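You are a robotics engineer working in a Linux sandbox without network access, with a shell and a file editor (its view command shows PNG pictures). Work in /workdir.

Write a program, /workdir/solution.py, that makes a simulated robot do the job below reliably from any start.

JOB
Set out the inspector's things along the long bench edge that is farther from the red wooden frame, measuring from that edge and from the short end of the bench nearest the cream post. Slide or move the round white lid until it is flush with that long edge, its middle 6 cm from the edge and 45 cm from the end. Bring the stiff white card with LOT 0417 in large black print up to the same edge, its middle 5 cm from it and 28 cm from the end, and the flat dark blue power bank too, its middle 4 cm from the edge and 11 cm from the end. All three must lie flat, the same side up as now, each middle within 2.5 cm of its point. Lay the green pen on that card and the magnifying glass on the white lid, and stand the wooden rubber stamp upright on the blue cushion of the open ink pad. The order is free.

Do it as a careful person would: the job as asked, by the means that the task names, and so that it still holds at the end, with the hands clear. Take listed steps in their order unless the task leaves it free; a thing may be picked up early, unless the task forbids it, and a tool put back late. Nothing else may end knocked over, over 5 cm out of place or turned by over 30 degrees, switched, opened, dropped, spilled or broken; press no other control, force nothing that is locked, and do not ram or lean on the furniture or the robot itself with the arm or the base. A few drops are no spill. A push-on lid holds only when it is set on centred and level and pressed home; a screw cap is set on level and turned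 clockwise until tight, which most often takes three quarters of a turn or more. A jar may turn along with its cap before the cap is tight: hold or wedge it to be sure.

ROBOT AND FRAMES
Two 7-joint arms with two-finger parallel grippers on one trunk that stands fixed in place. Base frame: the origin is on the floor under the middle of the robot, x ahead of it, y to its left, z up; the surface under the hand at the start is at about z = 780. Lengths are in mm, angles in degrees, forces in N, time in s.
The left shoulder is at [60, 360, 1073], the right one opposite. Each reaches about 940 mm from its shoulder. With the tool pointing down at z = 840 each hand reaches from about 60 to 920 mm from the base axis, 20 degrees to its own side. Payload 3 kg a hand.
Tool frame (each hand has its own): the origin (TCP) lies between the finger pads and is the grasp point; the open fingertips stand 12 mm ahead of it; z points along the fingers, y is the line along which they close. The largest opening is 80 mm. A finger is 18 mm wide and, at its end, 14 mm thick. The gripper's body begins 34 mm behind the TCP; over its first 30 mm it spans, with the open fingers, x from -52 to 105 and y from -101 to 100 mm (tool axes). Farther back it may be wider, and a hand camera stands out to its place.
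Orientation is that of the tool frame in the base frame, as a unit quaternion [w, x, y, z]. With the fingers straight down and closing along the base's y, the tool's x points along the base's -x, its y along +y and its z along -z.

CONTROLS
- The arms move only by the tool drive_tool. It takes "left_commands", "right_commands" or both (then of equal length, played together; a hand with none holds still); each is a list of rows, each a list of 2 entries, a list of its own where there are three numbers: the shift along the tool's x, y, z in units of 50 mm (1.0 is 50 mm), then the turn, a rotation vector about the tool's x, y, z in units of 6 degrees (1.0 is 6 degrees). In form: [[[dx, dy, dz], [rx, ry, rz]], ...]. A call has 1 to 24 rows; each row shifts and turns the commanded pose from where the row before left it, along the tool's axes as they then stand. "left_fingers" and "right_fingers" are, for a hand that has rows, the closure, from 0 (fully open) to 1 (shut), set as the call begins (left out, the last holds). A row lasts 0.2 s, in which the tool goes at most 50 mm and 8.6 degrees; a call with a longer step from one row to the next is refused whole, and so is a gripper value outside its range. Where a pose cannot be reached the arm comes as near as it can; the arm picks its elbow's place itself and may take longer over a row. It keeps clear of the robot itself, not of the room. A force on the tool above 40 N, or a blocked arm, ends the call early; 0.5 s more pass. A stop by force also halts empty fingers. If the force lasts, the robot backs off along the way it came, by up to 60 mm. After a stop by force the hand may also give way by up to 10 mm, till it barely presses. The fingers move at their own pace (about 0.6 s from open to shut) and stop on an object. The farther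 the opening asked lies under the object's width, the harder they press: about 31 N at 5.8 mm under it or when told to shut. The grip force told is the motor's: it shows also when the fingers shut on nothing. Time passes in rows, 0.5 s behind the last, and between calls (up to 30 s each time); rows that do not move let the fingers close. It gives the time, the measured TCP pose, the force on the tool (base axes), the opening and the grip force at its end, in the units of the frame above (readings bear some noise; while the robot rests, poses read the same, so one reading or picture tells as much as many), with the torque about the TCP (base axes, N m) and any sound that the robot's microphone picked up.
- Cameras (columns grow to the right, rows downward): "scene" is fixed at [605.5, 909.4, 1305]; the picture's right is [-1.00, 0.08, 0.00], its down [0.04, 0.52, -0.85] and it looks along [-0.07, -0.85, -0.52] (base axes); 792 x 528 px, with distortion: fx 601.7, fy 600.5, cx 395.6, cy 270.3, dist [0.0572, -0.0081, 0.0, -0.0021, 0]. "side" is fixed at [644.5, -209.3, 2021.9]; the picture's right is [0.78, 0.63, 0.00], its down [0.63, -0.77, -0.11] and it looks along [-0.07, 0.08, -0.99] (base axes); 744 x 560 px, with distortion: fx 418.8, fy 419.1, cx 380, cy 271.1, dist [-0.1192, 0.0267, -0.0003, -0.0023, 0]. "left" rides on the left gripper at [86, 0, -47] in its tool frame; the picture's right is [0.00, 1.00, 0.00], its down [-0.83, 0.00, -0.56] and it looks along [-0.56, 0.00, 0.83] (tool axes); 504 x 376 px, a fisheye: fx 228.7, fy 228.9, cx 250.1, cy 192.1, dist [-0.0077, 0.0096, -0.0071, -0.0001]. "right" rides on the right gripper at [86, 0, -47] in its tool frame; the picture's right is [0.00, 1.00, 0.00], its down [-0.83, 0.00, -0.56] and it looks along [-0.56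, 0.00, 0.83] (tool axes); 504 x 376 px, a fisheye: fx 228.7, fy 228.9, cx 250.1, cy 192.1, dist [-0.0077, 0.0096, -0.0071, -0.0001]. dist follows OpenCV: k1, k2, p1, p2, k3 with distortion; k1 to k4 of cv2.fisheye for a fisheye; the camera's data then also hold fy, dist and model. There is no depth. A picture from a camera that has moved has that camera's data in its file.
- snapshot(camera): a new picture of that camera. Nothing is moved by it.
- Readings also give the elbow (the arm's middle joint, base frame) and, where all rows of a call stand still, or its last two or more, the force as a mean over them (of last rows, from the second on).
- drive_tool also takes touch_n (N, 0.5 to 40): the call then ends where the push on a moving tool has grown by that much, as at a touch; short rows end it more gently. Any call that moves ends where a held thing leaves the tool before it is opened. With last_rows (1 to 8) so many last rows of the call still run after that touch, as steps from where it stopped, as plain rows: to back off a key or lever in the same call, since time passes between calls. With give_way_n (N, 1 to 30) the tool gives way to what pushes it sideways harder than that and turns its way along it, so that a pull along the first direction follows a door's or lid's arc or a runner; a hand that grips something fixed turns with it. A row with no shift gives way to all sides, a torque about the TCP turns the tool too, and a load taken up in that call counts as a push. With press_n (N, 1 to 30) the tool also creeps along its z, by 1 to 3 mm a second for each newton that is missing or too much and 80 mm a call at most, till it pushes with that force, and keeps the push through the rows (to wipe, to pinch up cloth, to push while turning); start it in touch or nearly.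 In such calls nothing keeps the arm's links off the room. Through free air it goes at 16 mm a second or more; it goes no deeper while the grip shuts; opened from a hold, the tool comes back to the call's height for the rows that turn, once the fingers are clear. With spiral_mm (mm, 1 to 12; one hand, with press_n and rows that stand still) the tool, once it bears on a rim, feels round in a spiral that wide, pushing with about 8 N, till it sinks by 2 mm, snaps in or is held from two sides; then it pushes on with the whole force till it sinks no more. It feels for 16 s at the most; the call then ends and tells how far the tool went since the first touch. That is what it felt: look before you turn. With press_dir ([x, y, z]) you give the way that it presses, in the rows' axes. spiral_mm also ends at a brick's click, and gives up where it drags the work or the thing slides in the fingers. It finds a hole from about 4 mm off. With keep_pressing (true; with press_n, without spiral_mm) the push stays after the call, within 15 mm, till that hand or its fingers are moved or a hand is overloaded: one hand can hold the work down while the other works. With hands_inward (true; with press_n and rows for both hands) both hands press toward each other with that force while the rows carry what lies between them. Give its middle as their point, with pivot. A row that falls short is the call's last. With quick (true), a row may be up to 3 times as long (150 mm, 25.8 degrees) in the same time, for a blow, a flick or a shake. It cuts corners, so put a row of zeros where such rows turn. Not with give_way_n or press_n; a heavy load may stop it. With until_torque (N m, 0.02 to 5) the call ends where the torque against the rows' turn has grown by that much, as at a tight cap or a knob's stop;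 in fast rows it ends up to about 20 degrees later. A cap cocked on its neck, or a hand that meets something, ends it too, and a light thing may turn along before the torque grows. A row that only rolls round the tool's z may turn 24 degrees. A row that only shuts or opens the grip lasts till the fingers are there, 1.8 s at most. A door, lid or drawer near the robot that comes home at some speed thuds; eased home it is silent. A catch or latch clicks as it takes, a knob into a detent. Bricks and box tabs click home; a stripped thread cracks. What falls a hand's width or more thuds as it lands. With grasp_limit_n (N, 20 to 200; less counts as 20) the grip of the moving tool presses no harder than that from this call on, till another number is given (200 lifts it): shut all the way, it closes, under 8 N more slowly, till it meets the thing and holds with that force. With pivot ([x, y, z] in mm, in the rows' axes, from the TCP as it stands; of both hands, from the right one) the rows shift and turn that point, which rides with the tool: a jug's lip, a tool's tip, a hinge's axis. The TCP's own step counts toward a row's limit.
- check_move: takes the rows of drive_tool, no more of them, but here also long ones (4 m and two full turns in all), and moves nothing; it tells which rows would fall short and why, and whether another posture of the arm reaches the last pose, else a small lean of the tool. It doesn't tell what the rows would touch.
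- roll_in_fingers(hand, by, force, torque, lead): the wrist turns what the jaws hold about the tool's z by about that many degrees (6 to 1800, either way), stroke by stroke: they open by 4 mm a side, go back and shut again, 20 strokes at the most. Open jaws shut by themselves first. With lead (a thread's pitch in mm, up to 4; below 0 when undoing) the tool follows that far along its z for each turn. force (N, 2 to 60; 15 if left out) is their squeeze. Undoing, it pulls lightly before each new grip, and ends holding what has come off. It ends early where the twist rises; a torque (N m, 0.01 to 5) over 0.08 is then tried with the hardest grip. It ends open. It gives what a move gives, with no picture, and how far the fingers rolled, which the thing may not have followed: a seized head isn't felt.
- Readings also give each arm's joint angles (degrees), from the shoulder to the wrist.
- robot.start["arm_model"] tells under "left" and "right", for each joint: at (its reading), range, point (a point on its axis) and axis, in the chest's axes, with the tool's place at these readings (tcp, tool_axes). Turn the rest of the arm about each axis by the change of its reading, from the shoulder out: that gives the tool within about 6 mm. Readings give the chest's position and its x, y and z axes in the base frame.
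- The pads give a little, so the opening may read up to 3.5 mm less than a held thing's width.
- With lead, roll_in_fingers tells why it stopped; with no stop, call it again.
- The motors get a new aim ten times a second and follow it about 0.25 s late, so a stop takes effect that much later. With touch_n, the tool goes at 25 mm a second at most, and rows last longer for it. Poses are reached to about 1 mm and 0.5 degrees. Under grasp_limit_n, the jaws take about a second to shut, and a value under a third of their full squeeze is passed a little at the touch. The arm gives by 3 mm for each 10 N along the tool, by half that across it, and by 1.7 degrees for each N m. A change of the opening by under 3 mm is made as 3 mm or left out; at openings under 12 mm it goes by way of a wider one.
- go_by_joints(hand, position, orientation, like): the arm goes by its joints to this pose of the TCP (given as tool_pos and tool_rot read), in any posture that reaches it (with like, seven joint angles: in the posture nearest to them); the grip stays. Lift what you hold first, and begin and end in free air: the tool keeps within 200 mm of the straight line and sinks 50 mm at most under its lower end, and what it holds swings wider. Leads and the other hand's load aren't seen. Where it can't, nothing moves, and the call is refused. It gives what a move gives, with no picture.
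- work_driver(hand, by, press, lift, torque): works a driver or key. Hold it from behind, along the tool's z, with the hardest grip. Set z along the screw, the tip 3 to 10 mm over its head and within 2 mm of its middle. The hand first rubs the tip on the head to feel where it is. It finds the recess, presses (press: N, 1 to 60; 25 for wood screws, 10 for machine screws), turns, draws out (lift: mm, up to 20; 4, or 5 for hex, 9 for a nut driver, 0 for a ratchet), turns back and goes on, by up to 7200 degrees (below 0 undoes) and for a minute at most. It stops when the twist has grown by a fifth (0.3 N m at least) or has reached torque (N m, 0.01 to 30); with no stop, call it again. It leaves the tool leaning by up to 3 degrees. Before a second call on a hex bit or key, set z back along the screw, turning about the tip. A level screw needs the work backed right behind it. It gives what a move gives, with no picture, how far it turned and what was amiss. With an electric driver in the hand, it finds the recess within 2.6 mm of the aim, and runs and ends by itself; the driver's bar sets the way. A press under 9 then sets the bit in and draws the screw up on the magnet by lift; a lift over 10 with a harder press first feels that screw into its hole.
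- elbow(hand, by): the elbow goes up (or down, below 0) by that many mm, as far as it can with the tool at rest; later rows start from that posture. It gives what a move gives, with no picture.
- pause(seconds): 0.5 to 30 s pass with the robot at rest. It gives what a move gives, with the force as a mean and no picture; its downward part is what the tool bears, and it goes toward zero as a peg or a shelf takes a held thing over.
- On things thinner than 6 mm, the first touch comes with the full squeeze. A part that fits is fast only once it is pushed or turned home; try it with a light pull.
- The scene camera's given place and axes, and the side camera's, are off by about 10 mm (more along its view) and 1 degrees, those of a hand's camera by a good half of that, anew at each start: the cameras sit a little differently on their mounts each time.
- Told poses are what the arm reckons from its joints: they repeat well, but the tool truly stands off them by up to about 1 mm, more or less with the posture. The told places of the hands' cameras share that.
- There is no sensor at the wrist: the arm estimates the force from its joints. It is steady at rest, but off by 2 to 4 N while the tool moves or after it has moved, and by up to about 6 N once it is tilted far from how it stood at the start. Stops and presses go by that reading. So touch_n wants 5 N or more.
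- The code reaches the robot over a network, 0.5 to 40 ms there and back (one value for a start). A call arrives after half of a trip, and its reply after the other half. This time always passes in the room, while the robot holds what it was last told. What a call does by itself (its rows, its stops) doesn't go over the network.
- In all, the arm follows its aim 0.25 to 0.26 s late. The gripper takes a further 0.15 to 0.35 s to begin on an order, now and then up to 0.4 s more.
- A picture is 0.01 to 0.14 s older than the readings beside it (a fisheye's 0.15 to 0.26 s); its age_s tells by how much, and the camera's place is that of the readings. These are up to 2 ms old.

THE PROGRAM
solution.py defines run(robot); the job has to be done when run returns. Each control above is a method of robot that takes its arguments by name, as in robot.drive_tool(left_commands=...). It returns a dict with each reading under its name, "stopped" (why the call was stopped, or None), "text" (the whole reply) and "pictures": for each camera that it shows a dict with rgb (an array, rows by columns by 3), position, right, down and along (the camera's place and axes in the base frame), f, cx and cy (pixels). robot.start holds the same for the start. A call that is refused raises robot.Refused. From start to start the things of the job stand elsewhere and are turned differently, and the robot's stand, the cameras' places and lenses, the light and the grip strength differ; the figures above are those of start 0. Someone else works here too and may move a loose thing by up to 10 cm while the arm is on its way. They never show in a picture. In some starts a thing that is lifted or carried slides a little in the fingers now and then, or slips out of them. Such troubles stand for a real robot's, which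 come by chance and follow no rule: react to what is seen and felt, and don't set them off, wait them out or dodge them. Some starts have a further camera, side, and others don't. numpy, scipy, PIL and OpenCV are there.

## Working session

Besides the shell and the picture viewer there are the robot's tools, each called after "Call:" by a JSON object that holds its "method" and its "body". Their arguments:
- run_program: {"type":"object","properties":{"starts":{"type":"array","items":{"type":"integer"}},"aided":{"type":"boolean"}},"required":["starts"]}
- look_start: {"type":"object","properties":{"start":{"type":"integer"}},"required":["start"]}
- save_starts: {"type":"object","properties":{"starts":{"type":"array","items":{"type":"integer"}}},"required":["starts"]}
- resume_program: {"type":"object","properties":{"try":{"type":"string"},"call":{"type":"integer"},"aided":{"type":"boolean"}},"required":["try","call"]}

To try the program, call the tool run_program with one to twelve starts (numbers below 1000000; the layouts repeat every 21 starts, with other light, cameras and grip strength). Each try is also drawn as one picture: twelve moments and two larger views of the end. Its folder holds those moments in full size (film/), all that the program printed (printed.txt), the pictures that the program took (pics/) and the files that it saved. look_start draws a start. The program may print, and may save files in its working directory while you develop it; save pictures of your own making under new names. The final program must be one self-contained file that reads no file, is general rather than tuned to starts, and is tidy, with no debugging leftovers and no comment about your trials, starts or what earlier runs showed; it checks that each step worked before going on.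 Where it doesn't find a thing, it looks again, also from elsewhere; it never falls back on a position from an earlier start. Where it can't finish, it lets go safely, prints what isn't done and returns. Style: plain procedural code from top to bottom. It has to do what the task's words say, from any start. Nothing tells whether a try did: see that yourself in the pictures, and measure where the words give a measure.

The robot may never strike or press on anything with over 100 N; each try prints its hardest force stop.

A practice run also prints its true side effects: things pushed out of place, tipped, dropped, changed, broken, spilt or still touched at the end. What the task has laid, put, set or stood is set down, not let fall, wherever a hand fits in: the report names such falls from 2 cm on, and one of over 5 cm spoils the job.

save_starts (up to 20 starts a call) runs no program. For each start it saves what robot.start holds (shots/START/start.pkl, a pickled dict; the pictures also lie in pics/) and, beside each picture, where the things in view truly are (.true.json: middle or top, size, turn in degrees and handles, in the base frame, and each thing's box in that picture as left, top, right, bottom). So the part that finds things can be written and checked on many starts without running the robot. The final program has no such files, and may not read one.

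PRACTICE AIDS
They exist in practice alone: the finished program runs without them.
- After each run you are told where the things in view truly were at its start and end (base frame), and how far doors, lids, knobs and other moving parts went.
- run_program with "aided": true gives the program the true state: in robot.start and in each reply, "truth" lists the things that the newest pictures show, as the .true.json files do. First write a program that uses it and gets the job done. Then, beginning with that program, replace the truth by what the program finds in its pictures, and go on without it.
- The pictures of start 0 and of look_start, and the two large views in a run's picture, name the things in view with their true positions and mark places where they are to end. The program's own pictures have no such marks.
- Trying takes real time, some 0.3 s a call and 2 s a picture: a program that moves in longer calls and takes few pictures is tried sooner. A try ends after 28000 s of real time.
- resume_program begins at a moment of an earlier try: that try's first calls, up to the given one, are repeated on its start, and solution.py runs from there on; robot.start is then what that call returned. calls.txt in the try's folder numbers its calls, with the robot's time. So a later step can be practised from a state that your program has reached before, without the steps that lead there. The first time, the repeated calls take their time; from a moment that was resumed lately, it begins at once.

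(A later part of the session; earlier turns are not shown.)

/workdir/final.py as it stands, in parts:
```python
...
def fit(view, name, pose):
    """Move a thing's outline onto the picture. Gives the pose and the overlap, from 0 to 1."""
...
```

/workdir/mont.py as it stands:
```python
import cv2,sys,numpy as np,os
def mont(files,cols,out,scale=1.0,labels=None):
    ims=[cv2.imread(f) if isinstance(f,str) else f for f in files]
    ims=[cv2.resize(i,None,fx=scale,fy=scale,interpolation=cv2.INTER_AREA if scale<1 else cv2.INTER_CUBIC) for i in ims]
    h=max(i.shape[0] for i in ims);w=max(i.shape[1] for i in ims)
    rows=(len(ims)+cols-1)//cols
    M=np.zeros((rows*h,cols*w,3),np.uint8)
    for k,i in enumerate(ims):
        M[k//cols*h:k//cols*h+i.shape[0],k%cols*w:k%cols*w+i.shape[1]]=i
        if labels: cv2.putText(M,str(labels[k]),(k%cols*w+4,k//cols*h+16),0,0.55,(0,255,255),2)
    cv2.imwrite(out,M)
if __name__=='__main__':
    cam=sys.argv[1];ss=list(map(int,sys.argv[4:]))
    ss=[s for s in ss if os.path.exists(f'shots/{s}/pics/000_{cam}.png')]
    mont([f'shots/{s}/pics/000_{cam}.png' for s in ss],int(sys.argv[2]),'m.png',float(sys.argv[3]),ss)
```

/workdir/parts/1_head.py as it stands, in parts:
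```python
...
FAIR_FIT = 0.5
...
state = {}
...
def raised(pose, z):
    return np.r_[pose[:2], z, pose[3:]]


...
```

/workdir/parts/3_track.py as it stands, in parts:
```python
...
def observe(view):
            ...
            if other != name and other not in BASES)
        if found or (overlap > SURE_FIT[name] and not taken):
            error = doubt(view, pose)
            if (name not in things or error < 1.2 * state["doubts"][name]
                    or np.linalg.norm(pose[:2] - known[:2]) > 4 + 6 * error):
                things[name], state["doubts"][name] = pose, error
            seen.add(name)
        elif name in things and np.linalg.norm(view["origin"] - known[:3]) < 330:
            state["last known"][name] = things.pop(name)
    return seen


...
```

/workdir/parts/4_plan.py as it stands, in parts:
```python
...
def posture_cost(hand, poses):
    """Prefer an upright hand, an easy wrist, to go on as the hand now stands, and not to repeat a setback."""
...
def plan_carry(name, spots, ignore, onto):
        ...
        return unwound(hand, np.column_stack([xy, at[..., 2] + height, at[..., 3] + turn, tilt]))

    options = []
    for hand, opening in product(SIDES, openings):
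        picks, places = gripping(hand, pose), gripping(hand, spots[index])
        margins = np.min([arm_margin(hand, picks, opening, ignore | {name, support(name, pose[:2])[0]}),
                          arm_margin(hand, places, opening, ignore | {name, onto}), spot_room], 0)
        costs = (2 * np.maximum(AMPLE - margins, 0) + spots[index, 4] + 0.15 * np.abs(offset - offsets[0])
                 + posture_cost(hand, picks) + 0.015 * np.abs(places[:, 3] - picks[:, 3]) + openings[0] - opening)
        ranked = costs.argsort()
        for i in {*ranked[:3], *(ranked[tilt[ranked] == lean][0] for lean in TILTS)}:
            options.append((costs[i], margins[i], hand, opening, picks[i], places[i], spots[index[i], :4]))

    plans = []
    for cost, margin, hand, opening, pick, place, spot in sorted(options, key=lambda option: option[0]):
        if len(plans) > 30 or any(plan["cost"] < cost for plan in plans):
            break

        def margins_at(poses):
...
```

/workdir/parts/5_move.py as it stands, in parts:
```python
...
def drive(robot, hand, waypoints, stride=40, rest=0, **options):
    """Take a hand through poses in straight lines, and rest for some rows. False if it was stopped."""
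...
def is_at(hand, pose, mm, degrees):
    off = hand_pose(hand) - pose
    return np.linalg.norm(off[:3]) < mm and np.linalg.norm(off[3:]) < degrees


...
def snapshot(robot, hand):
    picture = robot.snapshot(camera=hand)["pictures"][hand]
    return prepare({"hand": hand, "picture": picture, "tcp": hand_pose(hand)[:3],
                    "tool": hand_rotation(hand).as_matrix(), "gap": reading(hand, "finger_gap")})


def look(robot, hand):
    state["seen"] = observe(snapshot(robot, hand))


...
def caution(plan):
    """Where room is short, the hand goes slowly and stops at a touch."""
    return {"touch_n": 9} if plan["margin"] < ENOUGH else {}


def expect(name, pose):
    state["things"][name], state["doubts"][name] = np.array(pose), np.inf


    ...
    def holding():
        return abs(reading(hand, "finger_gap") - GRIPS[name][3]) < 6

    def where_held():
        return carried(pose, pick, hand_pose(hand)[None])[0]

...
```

```bash
cd /workdir && cat parts/5_move.py; cat build.py dev.py; cat rv.py ev.py
```

```text
# ---------------------------------------------------------------- moving

def reading(hand, key):
    return state["readings"][f"{hand}_{key}"]


def hand_rotation(hand):
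    return Rotation.from_quat(np.roll(reading(hand, "tool_rot"), -1))


def hand_pose(hand):
    axes = hand_rotation(hand).as_matrix()
    angles = np.degrees([np.arctan2(-axes[0, 1], axes[1, 1]), np.arcsin(axes[2, 0])])
    return unwound(hand, np.r_[reading(hand, "tool_pos"), angles])


def drive(robot, hand, waypoints, stride=40, rest=0, **options):
    """Take a hand through poses in straight lines, and rest for some rows. False if it was stopped."""
    start = hand_pose(hand)
    position, rotation, rows = start[:3], hand_rotation(hand), []
    for pose in stepped([start, *waypoints], stride):
        turn = rotation.inv() * tool_rotation(pose)
        rows.append([(rotation.inv().apply(pose[:3] - position) / 50).tolist(),
                     (turn.as_rotvec(degrees=True) / 6).tolist()])
        position, rotation = pose[:3], tool_rotation(pose)
    rows += [STILL] * rest
    for first in range(0, len(rows), 24):
        state["readings"] = robot.drive_tool(**{f"{hand}_commands": rows[first:first + 24]}, **options)
        if state["readings"]["stopped"]:
            return False
    return True


def is_at(hand, pose, mm, degrees):
    off = hand_pose(hand) - pose
    return np.linalg.norm(off[:3]) < mm and np.linalg.norm(off[3:]) < degrees


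def set_fingers(robot, hand, gap):
    state["readings"] = robot.drive_tool(**{f"{hand}_commands": [STILL] * 3, f"{hand}_fingers": 1 - gap / 80})


def rise(robot, hand):
    """Lift an empty hand straight up, clear of the things."""
    if hand_pose(hand)[2] < HOVER - 10:
        drive(robot, hand, [raised(hand_pose(hand), HOVER)], 20, rest=2)


def travel(robot, hand, pose, **options):
    """Take an empty hand to a pose above the things, with the other hand out of the way."""
    if state["working"] not in (hand, None):
        park(robot, state["working"])
    state["working"] = hand
    for _ in range(2):
        rise(robot, hand)
        route = best_route(hand_pose(hand), pose, lambda poses: arm_margin(hand, poses, 80, set()))[2]
        drive(robot, hand, route[1:], rest=2, **options)
        if is_at(hand, pose, 6, 3):
            return True
    return False


def park(robot, hand):
    travel(robot, hand, PARKED[hand])
    state["working"] = None


def feel_down(robot, hand, pose, beyond):
    """Lower a hand ever more slowly to a pose, and up to beyond it. Gives the height of a touch, or None."""
    for above, stride, touch in ((24, 20, 9), (7, 2.5, 9), (-beyond, 1.2, 5)):
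        target = raised(pose, pose[2] + above)
        if hand_pose(hand)[2] > target[2] and not drive(robot, hand, [target], stride, touch_n=touch):
            return hand_pose(hand)[2]
    return None


def snapshot(robot, hand):
    picture = robot.snapshot(camera=hand)["pictures"][hand]
    return prepare({"hand": hand, "picture": picture, "tcp": hand_pose(hand)[:3],
                    "tool": hand_rotation(hand).as_matrix(), "gap": reading(hand, "finger_gap")})


def look(robot, hand):
    state["seen"] = observe(snapshot(robot, hand))


def go_to_station(robot, hand, u, v, height, yaw):
    pose = unwound(hand, [*from_bench((u, v)), TABLE + height, yaw + state["skew"], 0])
    travel(robot, hand, pose, **{f"{hand}_fingers": 0})


# ---------------------------------------------------------------- the steps of the job

def survey(robot):
    """Find the bench, calibrate the cameras, and chart the things and the clutter."""
    for back in (0, 80, 160):
        views = []
        for hand, side in SIDES.items():
            drive(robot, hand, [raised(hand_pose(hand), 1080), np.array([380 - back, 330 * side, 1080, 0, 0])], rest=2)
            views.append(snapshot(robot, hand))
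        if find_bench(views):
            break
    else:
        return False
    drive(robot, "left", [PARKED["left"]])
    for station in STATIONS:
        go_to_station(robot, *station)
        views.append(snapshot(robot, station[0]))
    for _ in range(2):
        sightings = agreed_sightings([prepare(view) for view in views])
        calibrate(sightings)
        find_bench([prepare(view) for view in views])
    for view, name, pose in sightings:
        if doubt(view, pose) < state["doubts"].get(name, np.inf):
            state["things"][name], state["doubts"][name] = fit(view, name, pose)[0], doubt(view, pose)
    map_clutter(views)
    return True


def look_for(robot, name):
    """Look for a thing from around where it last was, then from all along the bench."""
    stations = list(STATIONS)
    if name in state["last known"]:
        v = to_bench(state["last known"][name][:2])[1]
        hand = "left" if v < 560 else "right"
        stations = [(hand, 110, v, 230, 0), (hand, 150, v, 190, 50 * SIDES[hand])] + sorted(
            stations, key=lambda station: abs(station[2] - v))
    stations += [("left" if v < 560 else "right", 100, v, 170, 0) for v in range(100, 1100, 150)]
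    for station in stations:
        go_to_station(robot, *station)
        look(robot, station[0])
        if name in state["things"]:
            return True
    return False


def caution(plan):
    """Where room is short, the hand goes slowly and stops at a touch."""
    return {"touch_n": 9} if plan["margin"] < ENOUGH else {}


def expect(name, pose):
    state["things"][name], state["doubts"][name] = np.array(pose), np.inf


def still_there(robot, hand, name):
    """Take a last look from close by, and forget a thing that has gone. No place is doubted twice."""
    known = state["things"][name]
    pose, overlap = fit(snapshot(robot, hand), name, known)
    if overlap > FAIR_FIT and np.linalg.norm(pose[:2] - known[:2]) < 10:
        return True
    if any(np.linalg.norm(place - known[:2]) < 8 for place in state["doubted"]):
        return True
    state["doubted"].append(known[:2])
    state["last known"][name] = state["things"].pop(name)
    return False


def slide(robot, plan):
    """Press the shut fingers lightly on a thing and draw it along. False if they didn't meet it."""
    hand, start = plan["hand"], plan["start"]
    touch = feel_down(robot, hand, start, 4)
    if touch is None or touch > start[2] + 4:
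        return False
    expect(plan["name"], plan["spot"])
    return drive(robot, hand, [raised(start, touch - 3), raised(plan["end"], touch - 3)], 2.5)


def carry(robot, plan):
    """Grip a thing, carry it low, and set it down. False if the way was barred; it is then put back."""
    name, hand, pick, route = plan["name"], plan["hand"], plan["start"], plan["route"]
    pose, base = state["things"][name], support(name, plan["spot"][:2])[0]

    def holding():
        return abs(reading(hand, "finger_gap") - GRIPS[name][3]) < 6

    def where_held():
        return carried(pose, pick, hand_pose(hand)[None])[0]

    touch = feel_down(robot, hand, pick, 0)
    if touch is not None and touch > pick[2] + 3:
        return False
    set_fingers(robot, hand, 0)
    barred = False
    if holding():
        moved = drive(robot, hand, route[:1], 8) and drive(robot, hand, route[1:], 18, rest=1, **caution(plan))
        expect(name, where_held())
        barred = holding() and not (moved and is_at(hand, route[-1], 8, 4))
        if holding() and not barred and (base is None or still_there(robot, hand, base)):
            feel_down(robot, hand, plan["end"], plan["spot"][2] - TABLE + 5)
        elif holding():
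            passed = stepped([pick, *route], 18)
            passed = passed[:np.linalg.norm(passed - hand_pose(hand), axis=1).argmin() + 1]
            drive(robot, hand, [raised(at, route[0][2]) for at in passed[::-1]], 20)
            feel_down(robot, hand, pick, 5)
        expect(name, raised(where_held(), support(name, where_held()[:2])[1]))
    set_fingers(robot, hand, plan["gap"])
    return not barred


def take_step(robot, plan):
    """Carry out a plan if its thing has just been seen from above; else go there first. Then look."""
    name, hand, above = plan["name"], plan["hand"], raised(plan["start"], HOVER)
    checked = name in state["seen"] and is_at(hand, above, 30 if name in GRIPS else 120, 35)
    smooth = travel(robot, hand, above, **{f"{hand}_fingers": 1 - plan["gap"] / 80}, **caution(plan))
    state["tries"][name] += 1
    if checked and smooth:
        top = state["things"][name][2] + max(box[5] for box in SOLIDS[name])
        smooth = drive(robot, hand, [raised(above, top + 32)], 20, touch_n=9)
        if smooth and still_there(robot, hand, name):
            smooth = (carry if name in GRIPS else slide)(robot, plan)
        where = state["things"].get(name, above)[:2]
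        travel(robot, hand, np.r_[where, HOVER, hand_pose(hand)[3:]])
    if not smooth:
        state["setbacks"].append((hand, plan["start"]))
    look(robot, hand)


def set_out(robot):
    """Take steps until a look over the whole row shows nothing more to do."""
    given_up, inspected = set(), False
    while True:
        missing = [name for name in LOOKS if name not in state["things"] and name not in given_up]
        plan = None if missing else next_plan()
        if missing:
            if not look_for(robot, missing[0]) or state["searches"] > MOST_TRIES:
                given_up.add(missing[0])
            state["searches"] += 1
        elif plan:
            take_step(robot, plan)
            inspected = False
        elif inspected:
            return
        else:
            for v in (580, 420, 200):
                go_to_station(robot, "left", 100, v, 190, 0)
                look(robot, "left")
            inspected = True


def withdraw(robot):
    """Set down whatever the working hand still holds, and take the hand away."""
    hand = state["working"]
    if hand is not None:
        gap = reading(hand, "finger_gap")
        if gap > 5 and reading(hand, "grip_force") > 10:
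            drive(robot, hand, [raised(hand_pose(hand), TABLE + 12)], 3, touch_n=5)
            set_fingers(robot, hand, min(gap + 25, 80))
        park(robot, hand)


def run(robot):
    state.clear()
    state.update({
        "readings": robot.start, "working": None, "tries": dict.fromkeys(ORDER, 0), "searches": 0,
        "setbacks": [], "doubted": [],
        "mount": {hand: np.zeros(6) for hand in SIDES}, "corner": np.array([0.0, 2000]), "skew": 0.0,
        "things": {}, "doubts": {}, "last known": {}, "seen": set(), "templates": {}, "clutter": np.full((2, 2), 999.0),
    })
    try:
        if survey(robot):
            set_out(robot)
    except robot.Refused as refusal:
        print("The robot refused a move:", refusal)
    withdraw(robot)
    undone = [name for name in ORDER if not is_done(name)]
    print("Not done: " + ", ".join(undone) if undone else "All six things are set out.")
import glob,sys
s='\n\n\n'.join(open(f).read().strip('\n') for f in sorted(glob.glob('parts/*.py')))+'\n'
open('final.py','w').write(s)
open('solution.py','w').write(s+('\n\n'+open('dev.py').read() if 'dev' in sys.argv else ''))
print(len(s.splitlines()),'lines')
# ---- dev only
import pickle, time as _time
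np.set_printoptions(suppress=True, precision=1, linewidth=220)
_TN={'lid':'lid','card':'inspection card','power bank':'power bank','stamp':'rubber stamp','magnifier':'magnifying glass','pen':'pen','ink pad':'ink pad'}
_log=open('dev.txt','w'); _T={}; _VIEWS=[]
def _p(*a): print(*a,file=_log,flush=True)
class _Proxy:
    def __init__(s,r): s.r=r; s.start=r.start; s.Refused=r.Refused; s.n=0
    def __getattr__(s,k):
        def f(**a):
            s.n+=1; r=getattr(s.r,k)(**a)
            for t in r.get('truth',[]):
                for n,tn in _TN.items():
                    if t['name']==tn and (('top' in t)==(n=='ink pad')):
                        c=t.get('centre',t.get('top')); new=np.array([*c,t['yaw'],t.get('tilt',0)])
                        if n in _T and np.abs(new-_T[n]).max()>1.5: _p('      TRUE',n,_T[n],'->',new)
                        _T[n]=new
            if k=='drive_tool':
                h='left' if 'left_commands' in a else 'right'
                _p(f"    {s.n} t{r['time']:.0f} {h[0]} n{len(a[h+'_commands'])}",{x:y for x,y in a.items() if 'comm' not in x} or '',np.array(r[h+'_tool_pos']),'F',np.array(r[h+'_force']),'gap',r[h+'_finger_gap'],'q7',r[h+'_joint angles'][6],('TOUCH' if 'as was asked' in r['stopped'] else 'STOP '+r['stopped'][:110]) if r['stopped'] else '', r.get('sound') or '')
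            return r
        return f
_observe,_next_plan,_run,_snapshot=observe,next_plan,run,snapshot
def observe(view):
    before={n:p.copy() for n,p in state['things'].items()}
    _VIEWS.append(dict(view={k:view[k] for k in('hand','picture','tcp','tool','gap')},before=before,truth=dict(_T)))
    seen=_observe(view); out=[]
    for n in LOOKS:
        p=state['things'].get(n)
        if p is None: out.append(n+' MISSING')
        elif n in seen and (n not in before or np.abs(p-before[n]).max()>0):
            out.append(f"{n} {to_bench(p[:2])} z{p[2]-TABLE:.0f} y{p[3]:.0f}"+(f" e{p[:2]-_T[n][:2]}" if n in _T else ''))
    _p(f'  look#{len(_VIEWS)-1}','; '.join(out)); return seen
_still=still_there; _CLOSE=[]
def snapshot(robot,hand):
    state['lastview']=_snapshot(robot,hand); return state['lastview']
def still_there(robot,hand,name):
    before={n:p.copy() for n,p in state['things'].items()}; r=_still(robot,hand,name); v=state['lastview']
    _VIEWS.append(dict(view={k:v[k] for k in('hand','picture','tcp','tool','gap')},before=before,truth=dict(_T),close=name))
    p,sc=fit(v,name,before[name])
    _p(f'  close#{len(_VIEWS)-1} {name} {r} score {sc:.2f} shift {np.linalg.norm((p-before[name])[:2]):.1f} true {np.linalg.norm(_T[name][:2]-before[name][:2]) if name in _T else 0:.1f}')
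    return r
def next_plan():
    t=_time.time(); p=_next_plan()
    if p: _p(f"PLAN {p['name']} {p['hand']} m{p['margin']:.1f} c{p['cost']:.1f} from",to_bench(p['start'][:2]),p['start'][2:]-[TABLE,0,0],'to',to_bench(p['end'][:2]),p['end'][2:]-[TABLE,0,0],'spot',to_bench(p['spot'][:2]),round(p['spot'][3]),('route',[to_bench(q[:2]).round().tolist() for q in p['route'][1:-1]],round(p['route'][0][2]-TABLE)) if 'route' in p else '',f'{_time.time()-t:.1f}s')
    else: _p('PLAN none')
    return p
def run(robot):
    px=_Proxy(robot)
    try: _run(px)
    finally:
        pickle.dump(dict(views=_VIEWS,state={k:v for k,v in state.items() if k not in('templates','readings','lastview')}),open('dev.pkl','wb'))
    print('calls',px.n,'time',state['readings']['time'],'tries',list(state['tries'].values()),'searches',state['searches'])
"""python3 rv.py run,start,look,name ...   replays a look"""
import os; os.environ['OMP_NUM_THREADS']='1'
import sys,pickle,copy
from final import *
from mont import mont
np.set_printoptions(suppress=True,precision=1)
_c={}
def getview(run,s,i):
    if (run,s) not in _c: _c.clear(); _c[run,s]=pickle.load(open(f'runs/{run}_start{s}/dev.pkl','rb'))
    d=_c[run,s]; T=state.get('templates',{}); state.update(copy.deepcopy(d['state'])); state['templates']=T
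    e=d['views'][int(i)]; state['things']={n:p.copy() for n,p in e['before'].items()}
    return prepare(dict(e['view'])),e
def overlay(v,n,p,im,col):
    for sl in LOOKS[n].values():
        m=(outline_distance(sl,p,v['origin'],v['rays'])<0).astype(np.uint8); im[(cv2.dilate(m,np.ones((3,3)))-m)>0]=col
if __name__=='__main__':
    out=[];lab=[]
    for a in sys.argv[1:]:
        run,s,i,n=a.split(','); n=[k for k in LOOKS if n in k][0]; v,e=getview(run,s,i)
        im=v['picture']['rgb'][...,::-1].copy(); im[~v['open']]//=2; k=state['things'].get(n); t=a
        if k is not None:
            p,sc=fit(v,n,k); overlay(v,n,k,im,(0,255,255)); overlay(v,n,p,im,(255,0,255)); t+=f' loc {sc:.2f} iv{int(in_view(v,n,k))}'
        p,sc=detect(v,n); t+=f' det {sc:.2f}'
        if p is not None and sc>0: overlay(v,n,p,im,(0,0,255))
        out.append(im); lab.append(t)
    mont(out,min(4,len(out)),'m.png',0.9,lab)
"""summary of runs: python3 ev.py 013"""
import sys,glob,re,pickle,numpy as np
for d in sorted(glob.glob(f'runs/{sys.argv[1]}_start*'),key=lambda d:int(d.split('start')[1])):
    L=open(d+'/dev.txt').read().splitlines(); ev=[]; last=''
    for i,l in enumerate(L):
        if l.startswith('PLAN'): last=l.split()[1]
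        if 'STOP' in l: ev.append(f"{l.split()[0]}:{last}:"+('SLIP' if 'left the tool' in l else l.split('STOP')[1][:90]))
        if "'touch_n': 9" in l and 'TOUCH' in l: ev.append(f"{l.split()[0]}:{last}:early")
        for m in re.findall(r'(\w+) MISSING',l): 
            if not ev or ev[-1]!='miss:'+m: ev.append('miss:'+m)
        m=re.match(r'\s+TRUE (.*?) \[(.*?)\] -> \[(.*?)\]',l)
        if m:
            a,b=(np.array(x.split(),float) for x in m.group(2,3))
            if b[4]>10 and m.group(1)!='pen': ev.append(f'TILT {m.group(1)} {b[4]}')
            if (not m.group(1).startswith(last) or ('gap 0.0' not in L[i+1] and 'touch_n' in L[i+1] and np.linalg.norm((a-b)[:2])>15 and 'fingers' in L[i-1])) : ev.append(f'moved {m.group(1)} {np.linalg.norm((a-b)[:2]):.0f}mm {b[3]-a[3]:.0f}deg')
        if l.startswith('  look'):
            for n,e in re.findall(r'([a-z ]+) \[[^\]]*\] z\S+ y\S+ e\[([^\]]*)\]',l):
                e=np.linalg.norm(np.array(e.split(),float))
                if e>6: ev.append(f'{l.split()[0]} err{n} {e:.0f}')
    print(d[14:],re.sub(r'calls \d+ time|tries|searches 0',' ',open(d+'/printed.txt').read().strip().replace('\n',' ').replace('All six things are set out.','OK'))[-110:],'|',' '.join(ev)[:500])
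```

```bash
cd /workdir && python3 build.py dev && python3 ev.py 020 | cut -c1-260; grep -n "look#\|PLAN" runs/020_start60/dev.txt | cut -c1-220 | grep -B3 -A3 "lid MISSING"; python3 rv.py 020,65,13,pen 020,65,14,pen
```

```text
1088 lines
58 OK   421.8   [5, 3, 5, 2, 2, 2]   | 74:power:SLIP
59 OK   343.1   [5, 2, 4, 2, 2, 2]   | 
60 OK   439.3   [6, 2, 4, 4, 4, 2] searches 1 | moved pen 89mm 0deg miss:lid
61 OK   336.9   [4, 2, 4, 2, 2, 2]   | 
62 OK   355.3   [5, 2, 3, 2, 3, 2]   | 132:magnifier:SLIP
63 OK   362.0   [6, 2, 4, 2, 2, 2]   | 
64 OK   335.7   [4, 2, 4, 2, 2, 2]   | 
65 Not done: stamp   615.8   [5, 4, 3, 2, 2, 24] searches 24 | miss:pen
66 OK   381.5   [4, 4, 4, 2, 2, 2]   | moved power bank 86mm 0deg
67 OK   392.9   [6, 2, 5, 2, 2, 2]   | 
68 OK   390.7   [6, 2, 5, 2, 2, 2]   | 
69 OK   448.0   [6, 2, 5, 3, 4, 2]   | 141:pen:SLIP 174:magnifier:SLIP
166:PLAN magnifier right m15.5 c19.6 from [187.2 799.1] [14.   6.1  0. ] to [ 73.4 438.7] [23.5 45.   0. ] spot [ 67.8 444.3] 225 ('route', [], 119) 1.0s
168:  look#26 magnifier [179.9 799.8] z0 y186 e[-0.2 -0.7]
169:PLAN magnifier right m15.5 c18.1 from [187.9 799. ] [14.   6.2  0. ] to [ 73.4 438.7] [23.5 45.   0. ] spot [ 67.8 444.3] 225 ('route', [], 119) 1.1s
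194:  look#29 lid MISSING; magnifier [179.9 800.4] z0 y187 e[-0.2 -0.3]
197:  look#30 lid [ 63.  450.3] z0 y0 e[ 1.  -1.1]; stamp [ 69.9 557.4] z0 y172 e[-0.2 -1.2]
198:PLAN magnifier right m15.7 c19.9 from [187.9 799.5] [14.   6.6  0. ] to [ 74.3 438.9] [23.5 45.   0. ] spot [ 68.7 444.6] 225 ('route', [], 119) 1.1s
201:  look#31 magnifier [180.2 800.5] z0 y186 e[ 0.1 -0.4]
```

View /workdir/m.png

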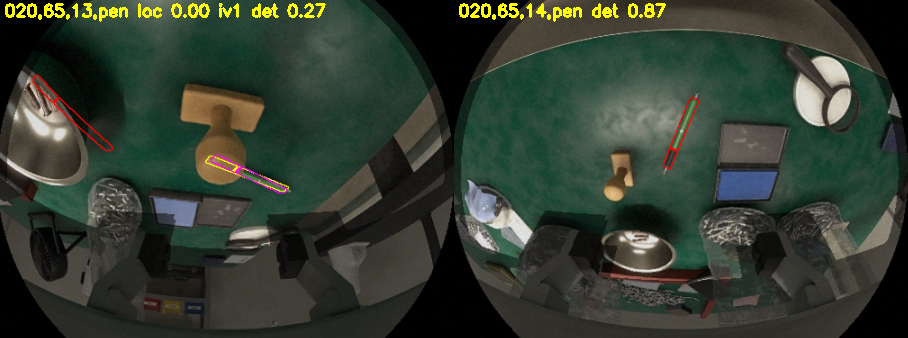

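```bash
cd /workdir && sed -n 168,200p runs/020_start60/dev.txt | cut -c1-170; python3 rv.py 020,60,27,magn 020,60,28,lid 020,60,29,lid
```

```text
  look#26 magnifier [179.9 799.8] z0 y186 e[-0.2 -0.7]
PLAN magnifier right m15.5 c18.1 from [187.9 799. ] [14.   6.2  0. ] to [ 73.4 438.7] [23.5 45.   0. ] spot [ 67.8 444.3] 225 ('route', [], 119) 1.1s
    138 t296 r n3 {'right_fingers': 0.44999999999999996} [ 537.8 -301.7  905.2] F [ 0.1 -1.2  0.8] gap 43.3 q7 -0.9  
    139 t300 r n4 {'touch_n': 9} [ 537.4 -302.   830. ] F [-0.4 -0.4  0.7] gap 43.3 q7 -5.3  
  close#27 magnifier True score 0.61 shift 1.6 true 0.8
    141 t301 r n1 {'touch_n': 9} [ 538.1 -301.9  818.3] F [-0.9  0.1  0.5] gap 43.3 q7 -6.8  
    142 t303 r n7 {'touch_n': 9} [ 537.5 -302.   801.1] F [-1.2 -0.9  1.1] gap 43.3 q7 -7.0  
    143 t305 r n6 {'touch_n': 5} [ 537.4 -301.9  793.7] F [-0.2 -0.3  0.8] gap 43.3 q7 -8.2  
    144 t306 r n3 {'right_fingers': 1.0} [ 537.4 -301.9  793.6] F [-0.6 -0.3  0.9] gap 16.7 q7 -8.2  
      TRUE magnifier [ 530. -303.  789. -174.    0.] -> [ 530. -303.  894. -174.    0.]
    145 t310 r n14  [ 537.3 -302.   898.3] F [ 0.6 -0.8 -1.8] gap 16.7 q7 -0.9  
      TRUE magnifier [ 530. -303.  894. -174.    0.] -> [ 417.   53.  894. -135.    1.]
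    146 t315 r n23  [422.6  58.2 898. ] F [ 0.6 -1.5 -0.6] gap 16.7 q7 5.2  
  close#28 lid False score 0.42 shift 10.9 true 0.9
      TRUE magnifier [ 417.   53.  894. -135.    1.] -> [ 531. -302.  895. -174.    1.]
    148 t320 r n24  [ 538.5 -301.3  899. ] F [ 0.1  0.3 -1.9] gap 16.7 q7 -0.9  
    149 t322 r n4  [ 538.4 -301.1  899. ] F [ 0.3  0.3 -1.9] gap 16.7 q7 -0.9  
      TRUE magnifier [ 531. -302.  894. -174.    1.] -> [ 530. -303.  814. -174.    0.]
    150 t325 r n5 {'touch_n': 9} [ 537.7 -302.2  818. ] F [ 0.8 -0.5  0. ] gap 16.7 q7 -6.0  
      TRUE magnifier [ 530. -303.  814. -174.    0.] -> [ 530. -303.  797. -174.    0.]
    151 t327 r n7 {'touch_n': 9} [ 537.3 -302.   801.5] F [ 1.3 -0.5  0.8] gap 16.7 q7 -8.5  
      TRUE magnifier [ 530. -303.  797. -174.    0.] -> [ 530. -303.  789. -174.    0.]
    152 t330 r n11 {'touch_n': 5} [ 537.2 -301.7  793.6] F [ 1.7 -1.7  2.5] gap 16.7 q7 -8.3 TOUCH 
    153 t331 r n3 {'right_fingers': 0.44999999999999996} [ 537.1 -301.8  793.5] F [ 1.4 -0.6  1.2] gap 44.1 q7 -8.7  
    154 t334 r n8  [ 537.7 -301.9  904.8] F [ 0.1 -0.7  1.3] gap 44.1 q7 -1.0  
    155 t335 r n3  [ 529.4 -302.   904.6] F [ 0.9 -0.5  0.7] gap 44.1 q7 -0.5  
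  look#29 lid MISSING; magnifier [179.9 800.4] z0 y187 e[-0.2 -0.3]
    157 t339 r n16  [ 329.3 -579.6 1050.5] F [-0.1  0.   0.4] gap 44.1 q7 -20.1  
    158 t342 l n16 {'left_fingers': 0} [ 460.4   47.2 1009.9] F [1.1 1.  0.3] gap 80.2 q7 36.5  
  look#30 lid [ 63.  450.3] z0 y0 e[ 1.  -1.1]; stamp [ 69.9 557.4] z0 y172 e[-0.2 -1.2]
PLAN magnifier right m15.7 c19.9 from [187.9 799.5] [14.   6.6  0. ] to [ 74.3 438.9] [23.5 45.   0. ] spot [ 68.7 444.6] 225 ('route', [], 119) 1.1s
    160 t349 l n21  [ 331.1  580.7 1051.6] F [-0.1 -0.9 -0.2] gap 80.2 q7 -31.9  
    161 t352 r n12 {'right_fingers': 0.44999999999999996} [ 538.9 -302.8  906.4] F [-0.1 -0.7  0.6] gap 44.1 q7 -1.1  
```

View /workdir/m.png

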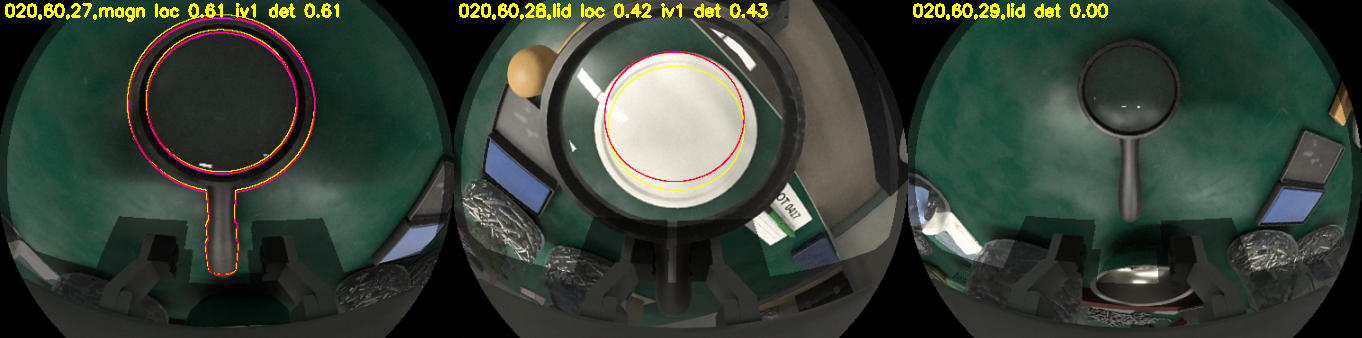

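```bash
cd /workdir && cat > /tmp/e.py <<'EOF'
def sub(f,a,b):
    s=open(f).read(); assert s.count(a)==1,(f,a,s.count(a)); open(f,'w').write(s.replace(a,b))
sub('parts/3_track.py','''def observe(view):
''','''def miss(view, name):
    """Forget a thing that doesn't show. If it was missed like this before, it is merely hidden."""
    sight = np.r_[state["things"][name][:2], view["origin"]]
    if not any((np.abs(sight - other) < (8, 8, 40, 40, 40)).all() for other in state["missed"]):
        state["missed"].append(sight)
        state["last known"][name] = state["things"].pop(name)


def observe(view):
''')
sub('parts/3_track.py','''            state["last known"][name] = things.pop(name)
    return seen''','''            miss(view, name)
    return seen''')
sub('parts/5_move.py','''    """Take a last look from close by, and forget a thing that has gone. No place is doubted twice."""
    known = state["things"][name]
    pose, overlap = fit(snapshot(robot, hand), name, known)
    if overlap > FAIR_FIT and np.linalg.norm(pose[:2] - known[:2]) < 10:
        return True
    if any(np.linalg.norm(place - known[:2]) < 8 for place in state["doubted"]):
        return True
    state["doubted"].append(known[:2])
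    state["last known"][name] = state["things"].pop(name)
    return False
''','''    """Take a last look at a thing from close by. False if it has gone."""
    view, known = snapshot(robot, hand), state["things"][name]
    pose, overlap = fit(view, name, known)
    if overlap < FAIR_FIT or np.linalg.norm(pose[:2] - known[:2]) > 10:
        miss(view, name)
    return name in state["things"]
''')
sub('parts/5_move.py','''        moved = drive(robot, hand, route[:1], 8) and drive(robot, hand, route[1:], 18, rest=1, **caution(plan))
        expect(name, where_held())
        barred = holding() and not (moved and is_at(hand, route[-1], 8, 4))
''','''        low = raised(plan["end"], min(route[-1][2], plan["end"][2] + 24))
        moved = (drive(robot, hand, route[:1], 8) and drive(robot, hand, route[1:], 18, **caution(plan))
                 and drive(robot, hand, [low], 20, rest=1, touch_n=9))
        expect(name, where_held())
        barred = holding() and not (moved and is_at(hand, low, 8, 4))
''')
sub('parts/5_move.py','''    if not smooth:
        state["setbacks"].append((hand, plan["start"]))
    look(robot, hand)
''','''    look(robot, hand)
    if not smooth or not (checked or name in state["seen"]):
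        state["setbacks"].append((hand, plan["start"]))
''')
sub('parts/5_move.py','"doubted": []','"missed": []')
sub('parts/4_plan.py' if 'openings[0] - opening' in open('parts/4_plan.py').read() else 'parts/3_track.py','''                 + posture_cost(hand, picks) + 0.015 * np.abs(places[:, 3] - picks[:, 3]) + openings[0] - opening)
''','''                 + posture_cost(hand, picks) + 0.015 * np.abs(places[:, 3] - picks[:, 3])
                 + 0.4 * (openings[0] - opening))
''')
EOF
python3 /tmp/e.py && python3 build.py dev && grep -n doubted *.py parts/*.py | head; cat dry2.py | head -60; cat dry.py | head -50
```

```text
1095 lines
import dry,sys,pickle
from dry import *
def layout(seed):
    rng=np.random.default_rng(seed); U=rng.uniform
    corner=np.array([rng.choice([300,350,400,450,500,550]),rng.choice([400,450,500,550,600])],float)
    state.update(corner=corner,skew=0.,things={},clutter=C)
    Z={'lid':(200,200,410,410),'ink pad':(130,240,515,645),'card':(45,240,70,280),'power bank':(110,260,60,270),'stamp':(65,268,555,860),'magnifier':(70,205,735,1010),'pen':(8,200,560,735)}
    for n,z in Z.items():
        for k in range(2000):
            p=np.r_[from_bench((U(*z[:2]),U(*z[2:]))),TABLE,90 if n in GOALS else U(0,360)]
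            if n=='ink pad' and k==0 and U()<.4: p=np.r_[from_bench((236,560)),TABLE,90]
            d=thing_discs(n,p[None])
            if clearance(d,{n})[0]>(3 if n in GOALS else 12) and (to_bench(d[0,:,:2])[:,0]-d[0,:,3]).min()>-4: break
        state['things'][n]=p
    return dict(corner=corner,things=dict(state['things']))
def go(seed):
    L[seed]=layout(seed); r,b=sim((seed,0))
    if b: r=f"{L[seed]['corner']} "+r
    return r,b
L=dry.L=dict(enumerate(L)) if isinstance(L,list) else L
if __name__=='__main__':
    import multiprocessing as mp
    R=mp.Pool(2).map(go,eval(sys.argv[1]),1)
    for r,b in R:
        if b: print(r[:200])
    print(sum(b for _,b in R),'bad;',sum('UNDONE' in r for r,_ in R),'undone of',len(R))
import os; os.environ['OMP_NUM_THREADS']=os.environ['OPENBLAS_NUM_THREADS']='1'
import pickle,sys,time,numpy as np
import final as F
from final import *
np.set_printoptions(suppress=True,precision=0,linewidth=200)
L=pickle.load(open('layouts.pk','rb'))
if not os.path.exists('clutter.pk'):
    import tm; d,V=tm.loadc(2); tm.map_clutter([v for v in V if v['tag'] in('first','survey')]); pickle.dump(tm.state['clutter'],open('clutter.pk','wb'))
C=pickle.load(open('clutter.pk','rb'))
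H={}
F.hand_pose=lambda h:H[h]
def sim(a):
    s,seed=a
    state.update(corner=L[s]['corner'],skew=0.,things={n:p.copy() for n,p in L[s]['things'].items()},clutter=C,working=None,setbacks=[],tries=dict.fromkeys(ORDER,0))
    H.update(PARKED); out=[]; t0=time.time(); note=''
    if seed:
        rng=np.random.default_rng(seed*100+s)
        while True:
            n=rng.choice(ORDER); a=rng.uniform(0,360); p=state['things'][n]+np.r_[turned((rng.uniform(40,100),0),a),0,0]
            if clearance(thing_discs(n,p[None]),{n})[0]>3 and to_bench(p[:2]).min()>30: state['things'][n]=p; note=f'[{n}->{to_bench(p[:2])}]'; break
    worst=99
    for k in range(45):
        p=next_plan()
        if not p: break
        n=p['name']; state['tries'][n]+=1; state['working']=p['hand']; H[p['hand']]=raised(p['end'],HOVER); state['things'][n]=p['spot'].copy(); worst=min(worst,p['margin'])
        if n in GRIPS: out.append(f"{n[:3]}.{p['hand'][0]} m{p['margin']:.0f} y{p['start'][3]:.0f}>{p['end'][3]:.0f} t{p['start'][4]:.0f} h{p['route'][0][2]-p['start'][2]:.0f}"+('' if is_done(n) else f" ASIDE{to_bench(p['spot'][:2])}"))
        elif p['margin']<8: out.append(f"{n[0]}{p['hand'][0]}{p['margin']:.0f}")
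    undone=[n for n in ORDER if not is_done(n)]
    return (f'{s:2d} {note} {time.time()-t0:.0f}s worst {worst:.0f} '+(f'UNDONE {undone} ' if undone else '')+' | '.join(out)), bool(undone) or worst<4
if __name__=='__main__':
    import multiprocessing as mp
    seeds=eval(sys.argv[1]); ss=list(map(int,sys.argv[2:])) or range(21)
    R=mp.Pool(2).map(sim,[(s,seed) for seed in seeds for s in ss],1)
    for r,bad in R:
        if bad or len(R)<=21: print(r[:260])
    print(sum(b for _,b in R),'bad of',len(R))
```

```bash
cd /workdir && time python3 dry2.py "(1006,1081,1098,1119,1054,1156,1194,1212,1013)"; time python3 dry.py "[0]" | cut -c1-170 | tail -22
```

```text
[450. 450.] 1006  8s worst -4 pow.l m18 y-90>-90 t0 h30 | mag.r m14 y18>60 t0 h30 | sta.r m36 y52>-14 t0 h30 | pen.r m-4 y24>90 t0 h50
[450. 500.] 1081  9s worst 3 pow.l m18 y-90>-90 t0 h30 | sta.r m43 y-1>76 t0 h30 | mag.r m14 y-29>90 t0 h30 | pen.r m3 y-18>80 t0 h38
[550. 500.] 1194  7s worst 3 pow.l m7 y-90>-90 t0 h30 | mag.r m22 y11>75 t0 h38 | sta.r m43 y67>14 t0 h30 | pen.r m3 y32>90 t0 h38
3 bad; 0 undone of 9
 0  2s worst 4 pow.l m4 y-90>-90 t0 h30 | pen.l m22 y-107>-90 t0 h30 | mag.r m24 y65>60 t0 h30 | sta.r m14 y16>-30 t-20 h30
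 1  3s worst 6 pow.l m6 y-90>-90 t0 h30 | pen.l m15 y-120>-90 t0 h30 | mag.r m15 y22>75 t0 h30 | sta.r m18 y62>20 t0 h30
 2  4s worst 7 mag.r m24 y19>60 t0 h30 | sta.r m14 y59>-30 t-20 h30 | pow.l m7 y-90>-90 t0 h30 ASIDE[120. 100.] | pow.l m17 y-90>-90 t0 h30 | pen.r m15 y-21>90 t-8 h38
 3  3s worst 7 pow.l m7 y-90>-90 t0 h30 | pen.r m8 y109>90 t24 h30 | mag.r m20 y-32>75 t0 h105 | sta.l m14 y-23>-30 t-20 h30
 4  3s worst 15 pow.l m18 y-90>-90 t0 h30 | pen.l m23 y-65>-90 t0 h30 | mag.r m17 y90>75 t0 h30 | sta.r m39 y6>53 t0 h30
 5  3s worst 10 pow.l m14 y-90>-90 t0 h30 | pen.l m17 y3>-90 t0 h30 | mag.r m16 y132>105 t0 h30 | sta.r m11 y-47>-30 t-14 h30
 6  3s worst 10 pow.l m15 y-90>-90 t0 h30 | pen.l m16 y-107>-90 t0 h30 | mag.r m16 y-37>75 t0 h30 | sta.l m14 y-79>25 t-20 h30
 7  2s worst 6 pow.l m6 y-90>-90 t0 h30 | pen.r m22 y41>90 t0 h30 | mag.r m15 y56>75 t0 h30 | sta.r m18 y71>-33 t0 h30
 8  3s worst 14 pow.l m16 y-90>-90 t0 h30 | pen.l m19 y-15>-90 t0 h30 | mag.r m20 y57>75 t0 h30 | sta.l m14 y-54>25 t-20 h30
 9  3s worst 11 pow.l m15 y-90>-90 t0 h30 | pen.l m15 y-90>-90 t0 h30 | mag.r m15 y-51>60 t0 h30 | sta.r m39 y56>25 t0 h30
10  3s worst 11 pow.l m15 y-90>-90 t0 h30 | pen.r m17 y8>90 t0 h30 | mag.r m18 y18>75 t0 h30 | sta.l m11 y-4>-30 t-20 h30
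11  3s worst 9 pow.l m15 y-90>-90 t0 h30 | pen.l m14 y-89>-90 t0 h30 | mag.l m16 y-92>-105 t0 h30 | sta.r m25 y-6>-19 t0 h30
12  3s worst 16 pow.l m17 y-90>-90 t0 h30 | pen.l m18 y-90>-90 t0 h30 | mag.r m19 y43>60 t0 h30 | sta.r m16 y85>-19 t0 h30
13  2s worst 15 pow.l m15 y-90>-90 t0 h30 | pen.l m15 y-103>-90 t0 h30 | mag.r m15 y3>60 t0 h30 | sta.r m18 y58>-11 t0 h30
14  3s worst 13 pow.l m15 y-90>-90 t0 h30 | pen.l m13 y-90>-90 t0 h30 | mag.r m15 y98>120 t0 h30 | sta.r m22 y124>78 t0 h30
15  3s worst 18 pow.l m18 y-90>-90 t0 h30 | pen.l m22 y-126>-90 t0 h30 | mag.r m24 y102>120 t0 h30 | sta.r m28 y5>25 t0 h30
16  4s worst 8 pow.l m15 y-90>-90 t0 h30 | pen.l m16 y-12>-90 t0 h30 | mag.r m8 y138>75 t0 h38 | sta.l m14 y-21>25 t-20 h30
17  3s worst 13 pow.l m14 y-90>-90 t0 h30 | pen.l m15 y-90>-90 t0 h30 | mag.r m15 y7>60 t0 h30 | sta.l m13 y20>-15 t-20 h30
18  4s worst 9 pow.l m15 y-90>-90 t0 h30 | pen.r m15 y22>90 t0 h38 | mag.r m18 y6>45 t0 h105 | sta.l m9 y-130>-30 t-20 h30
19  3s worst 12 pow.l m14 y-90>-90 t0 h30 | pen.r m14 y12>90 t0 h38 | mag.r m12 y145>90 t0 h38 | sta.r m14 y-26>-30 t-20 h30
20  2s worst 15 pow.l m15 y-90>-90 t0 h30 | pen.l m22 y-134>-90 t0 h30 | mag.r m20 y-22>60 t0 h30 | sta.r m21 y62>31 t0 h30
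0 bad of 21
real	0m21.331s
user	0m39.621s
sys	0m1.177s

real	0m32.957s
user	1m0.882s
sys	0m2.015s
```

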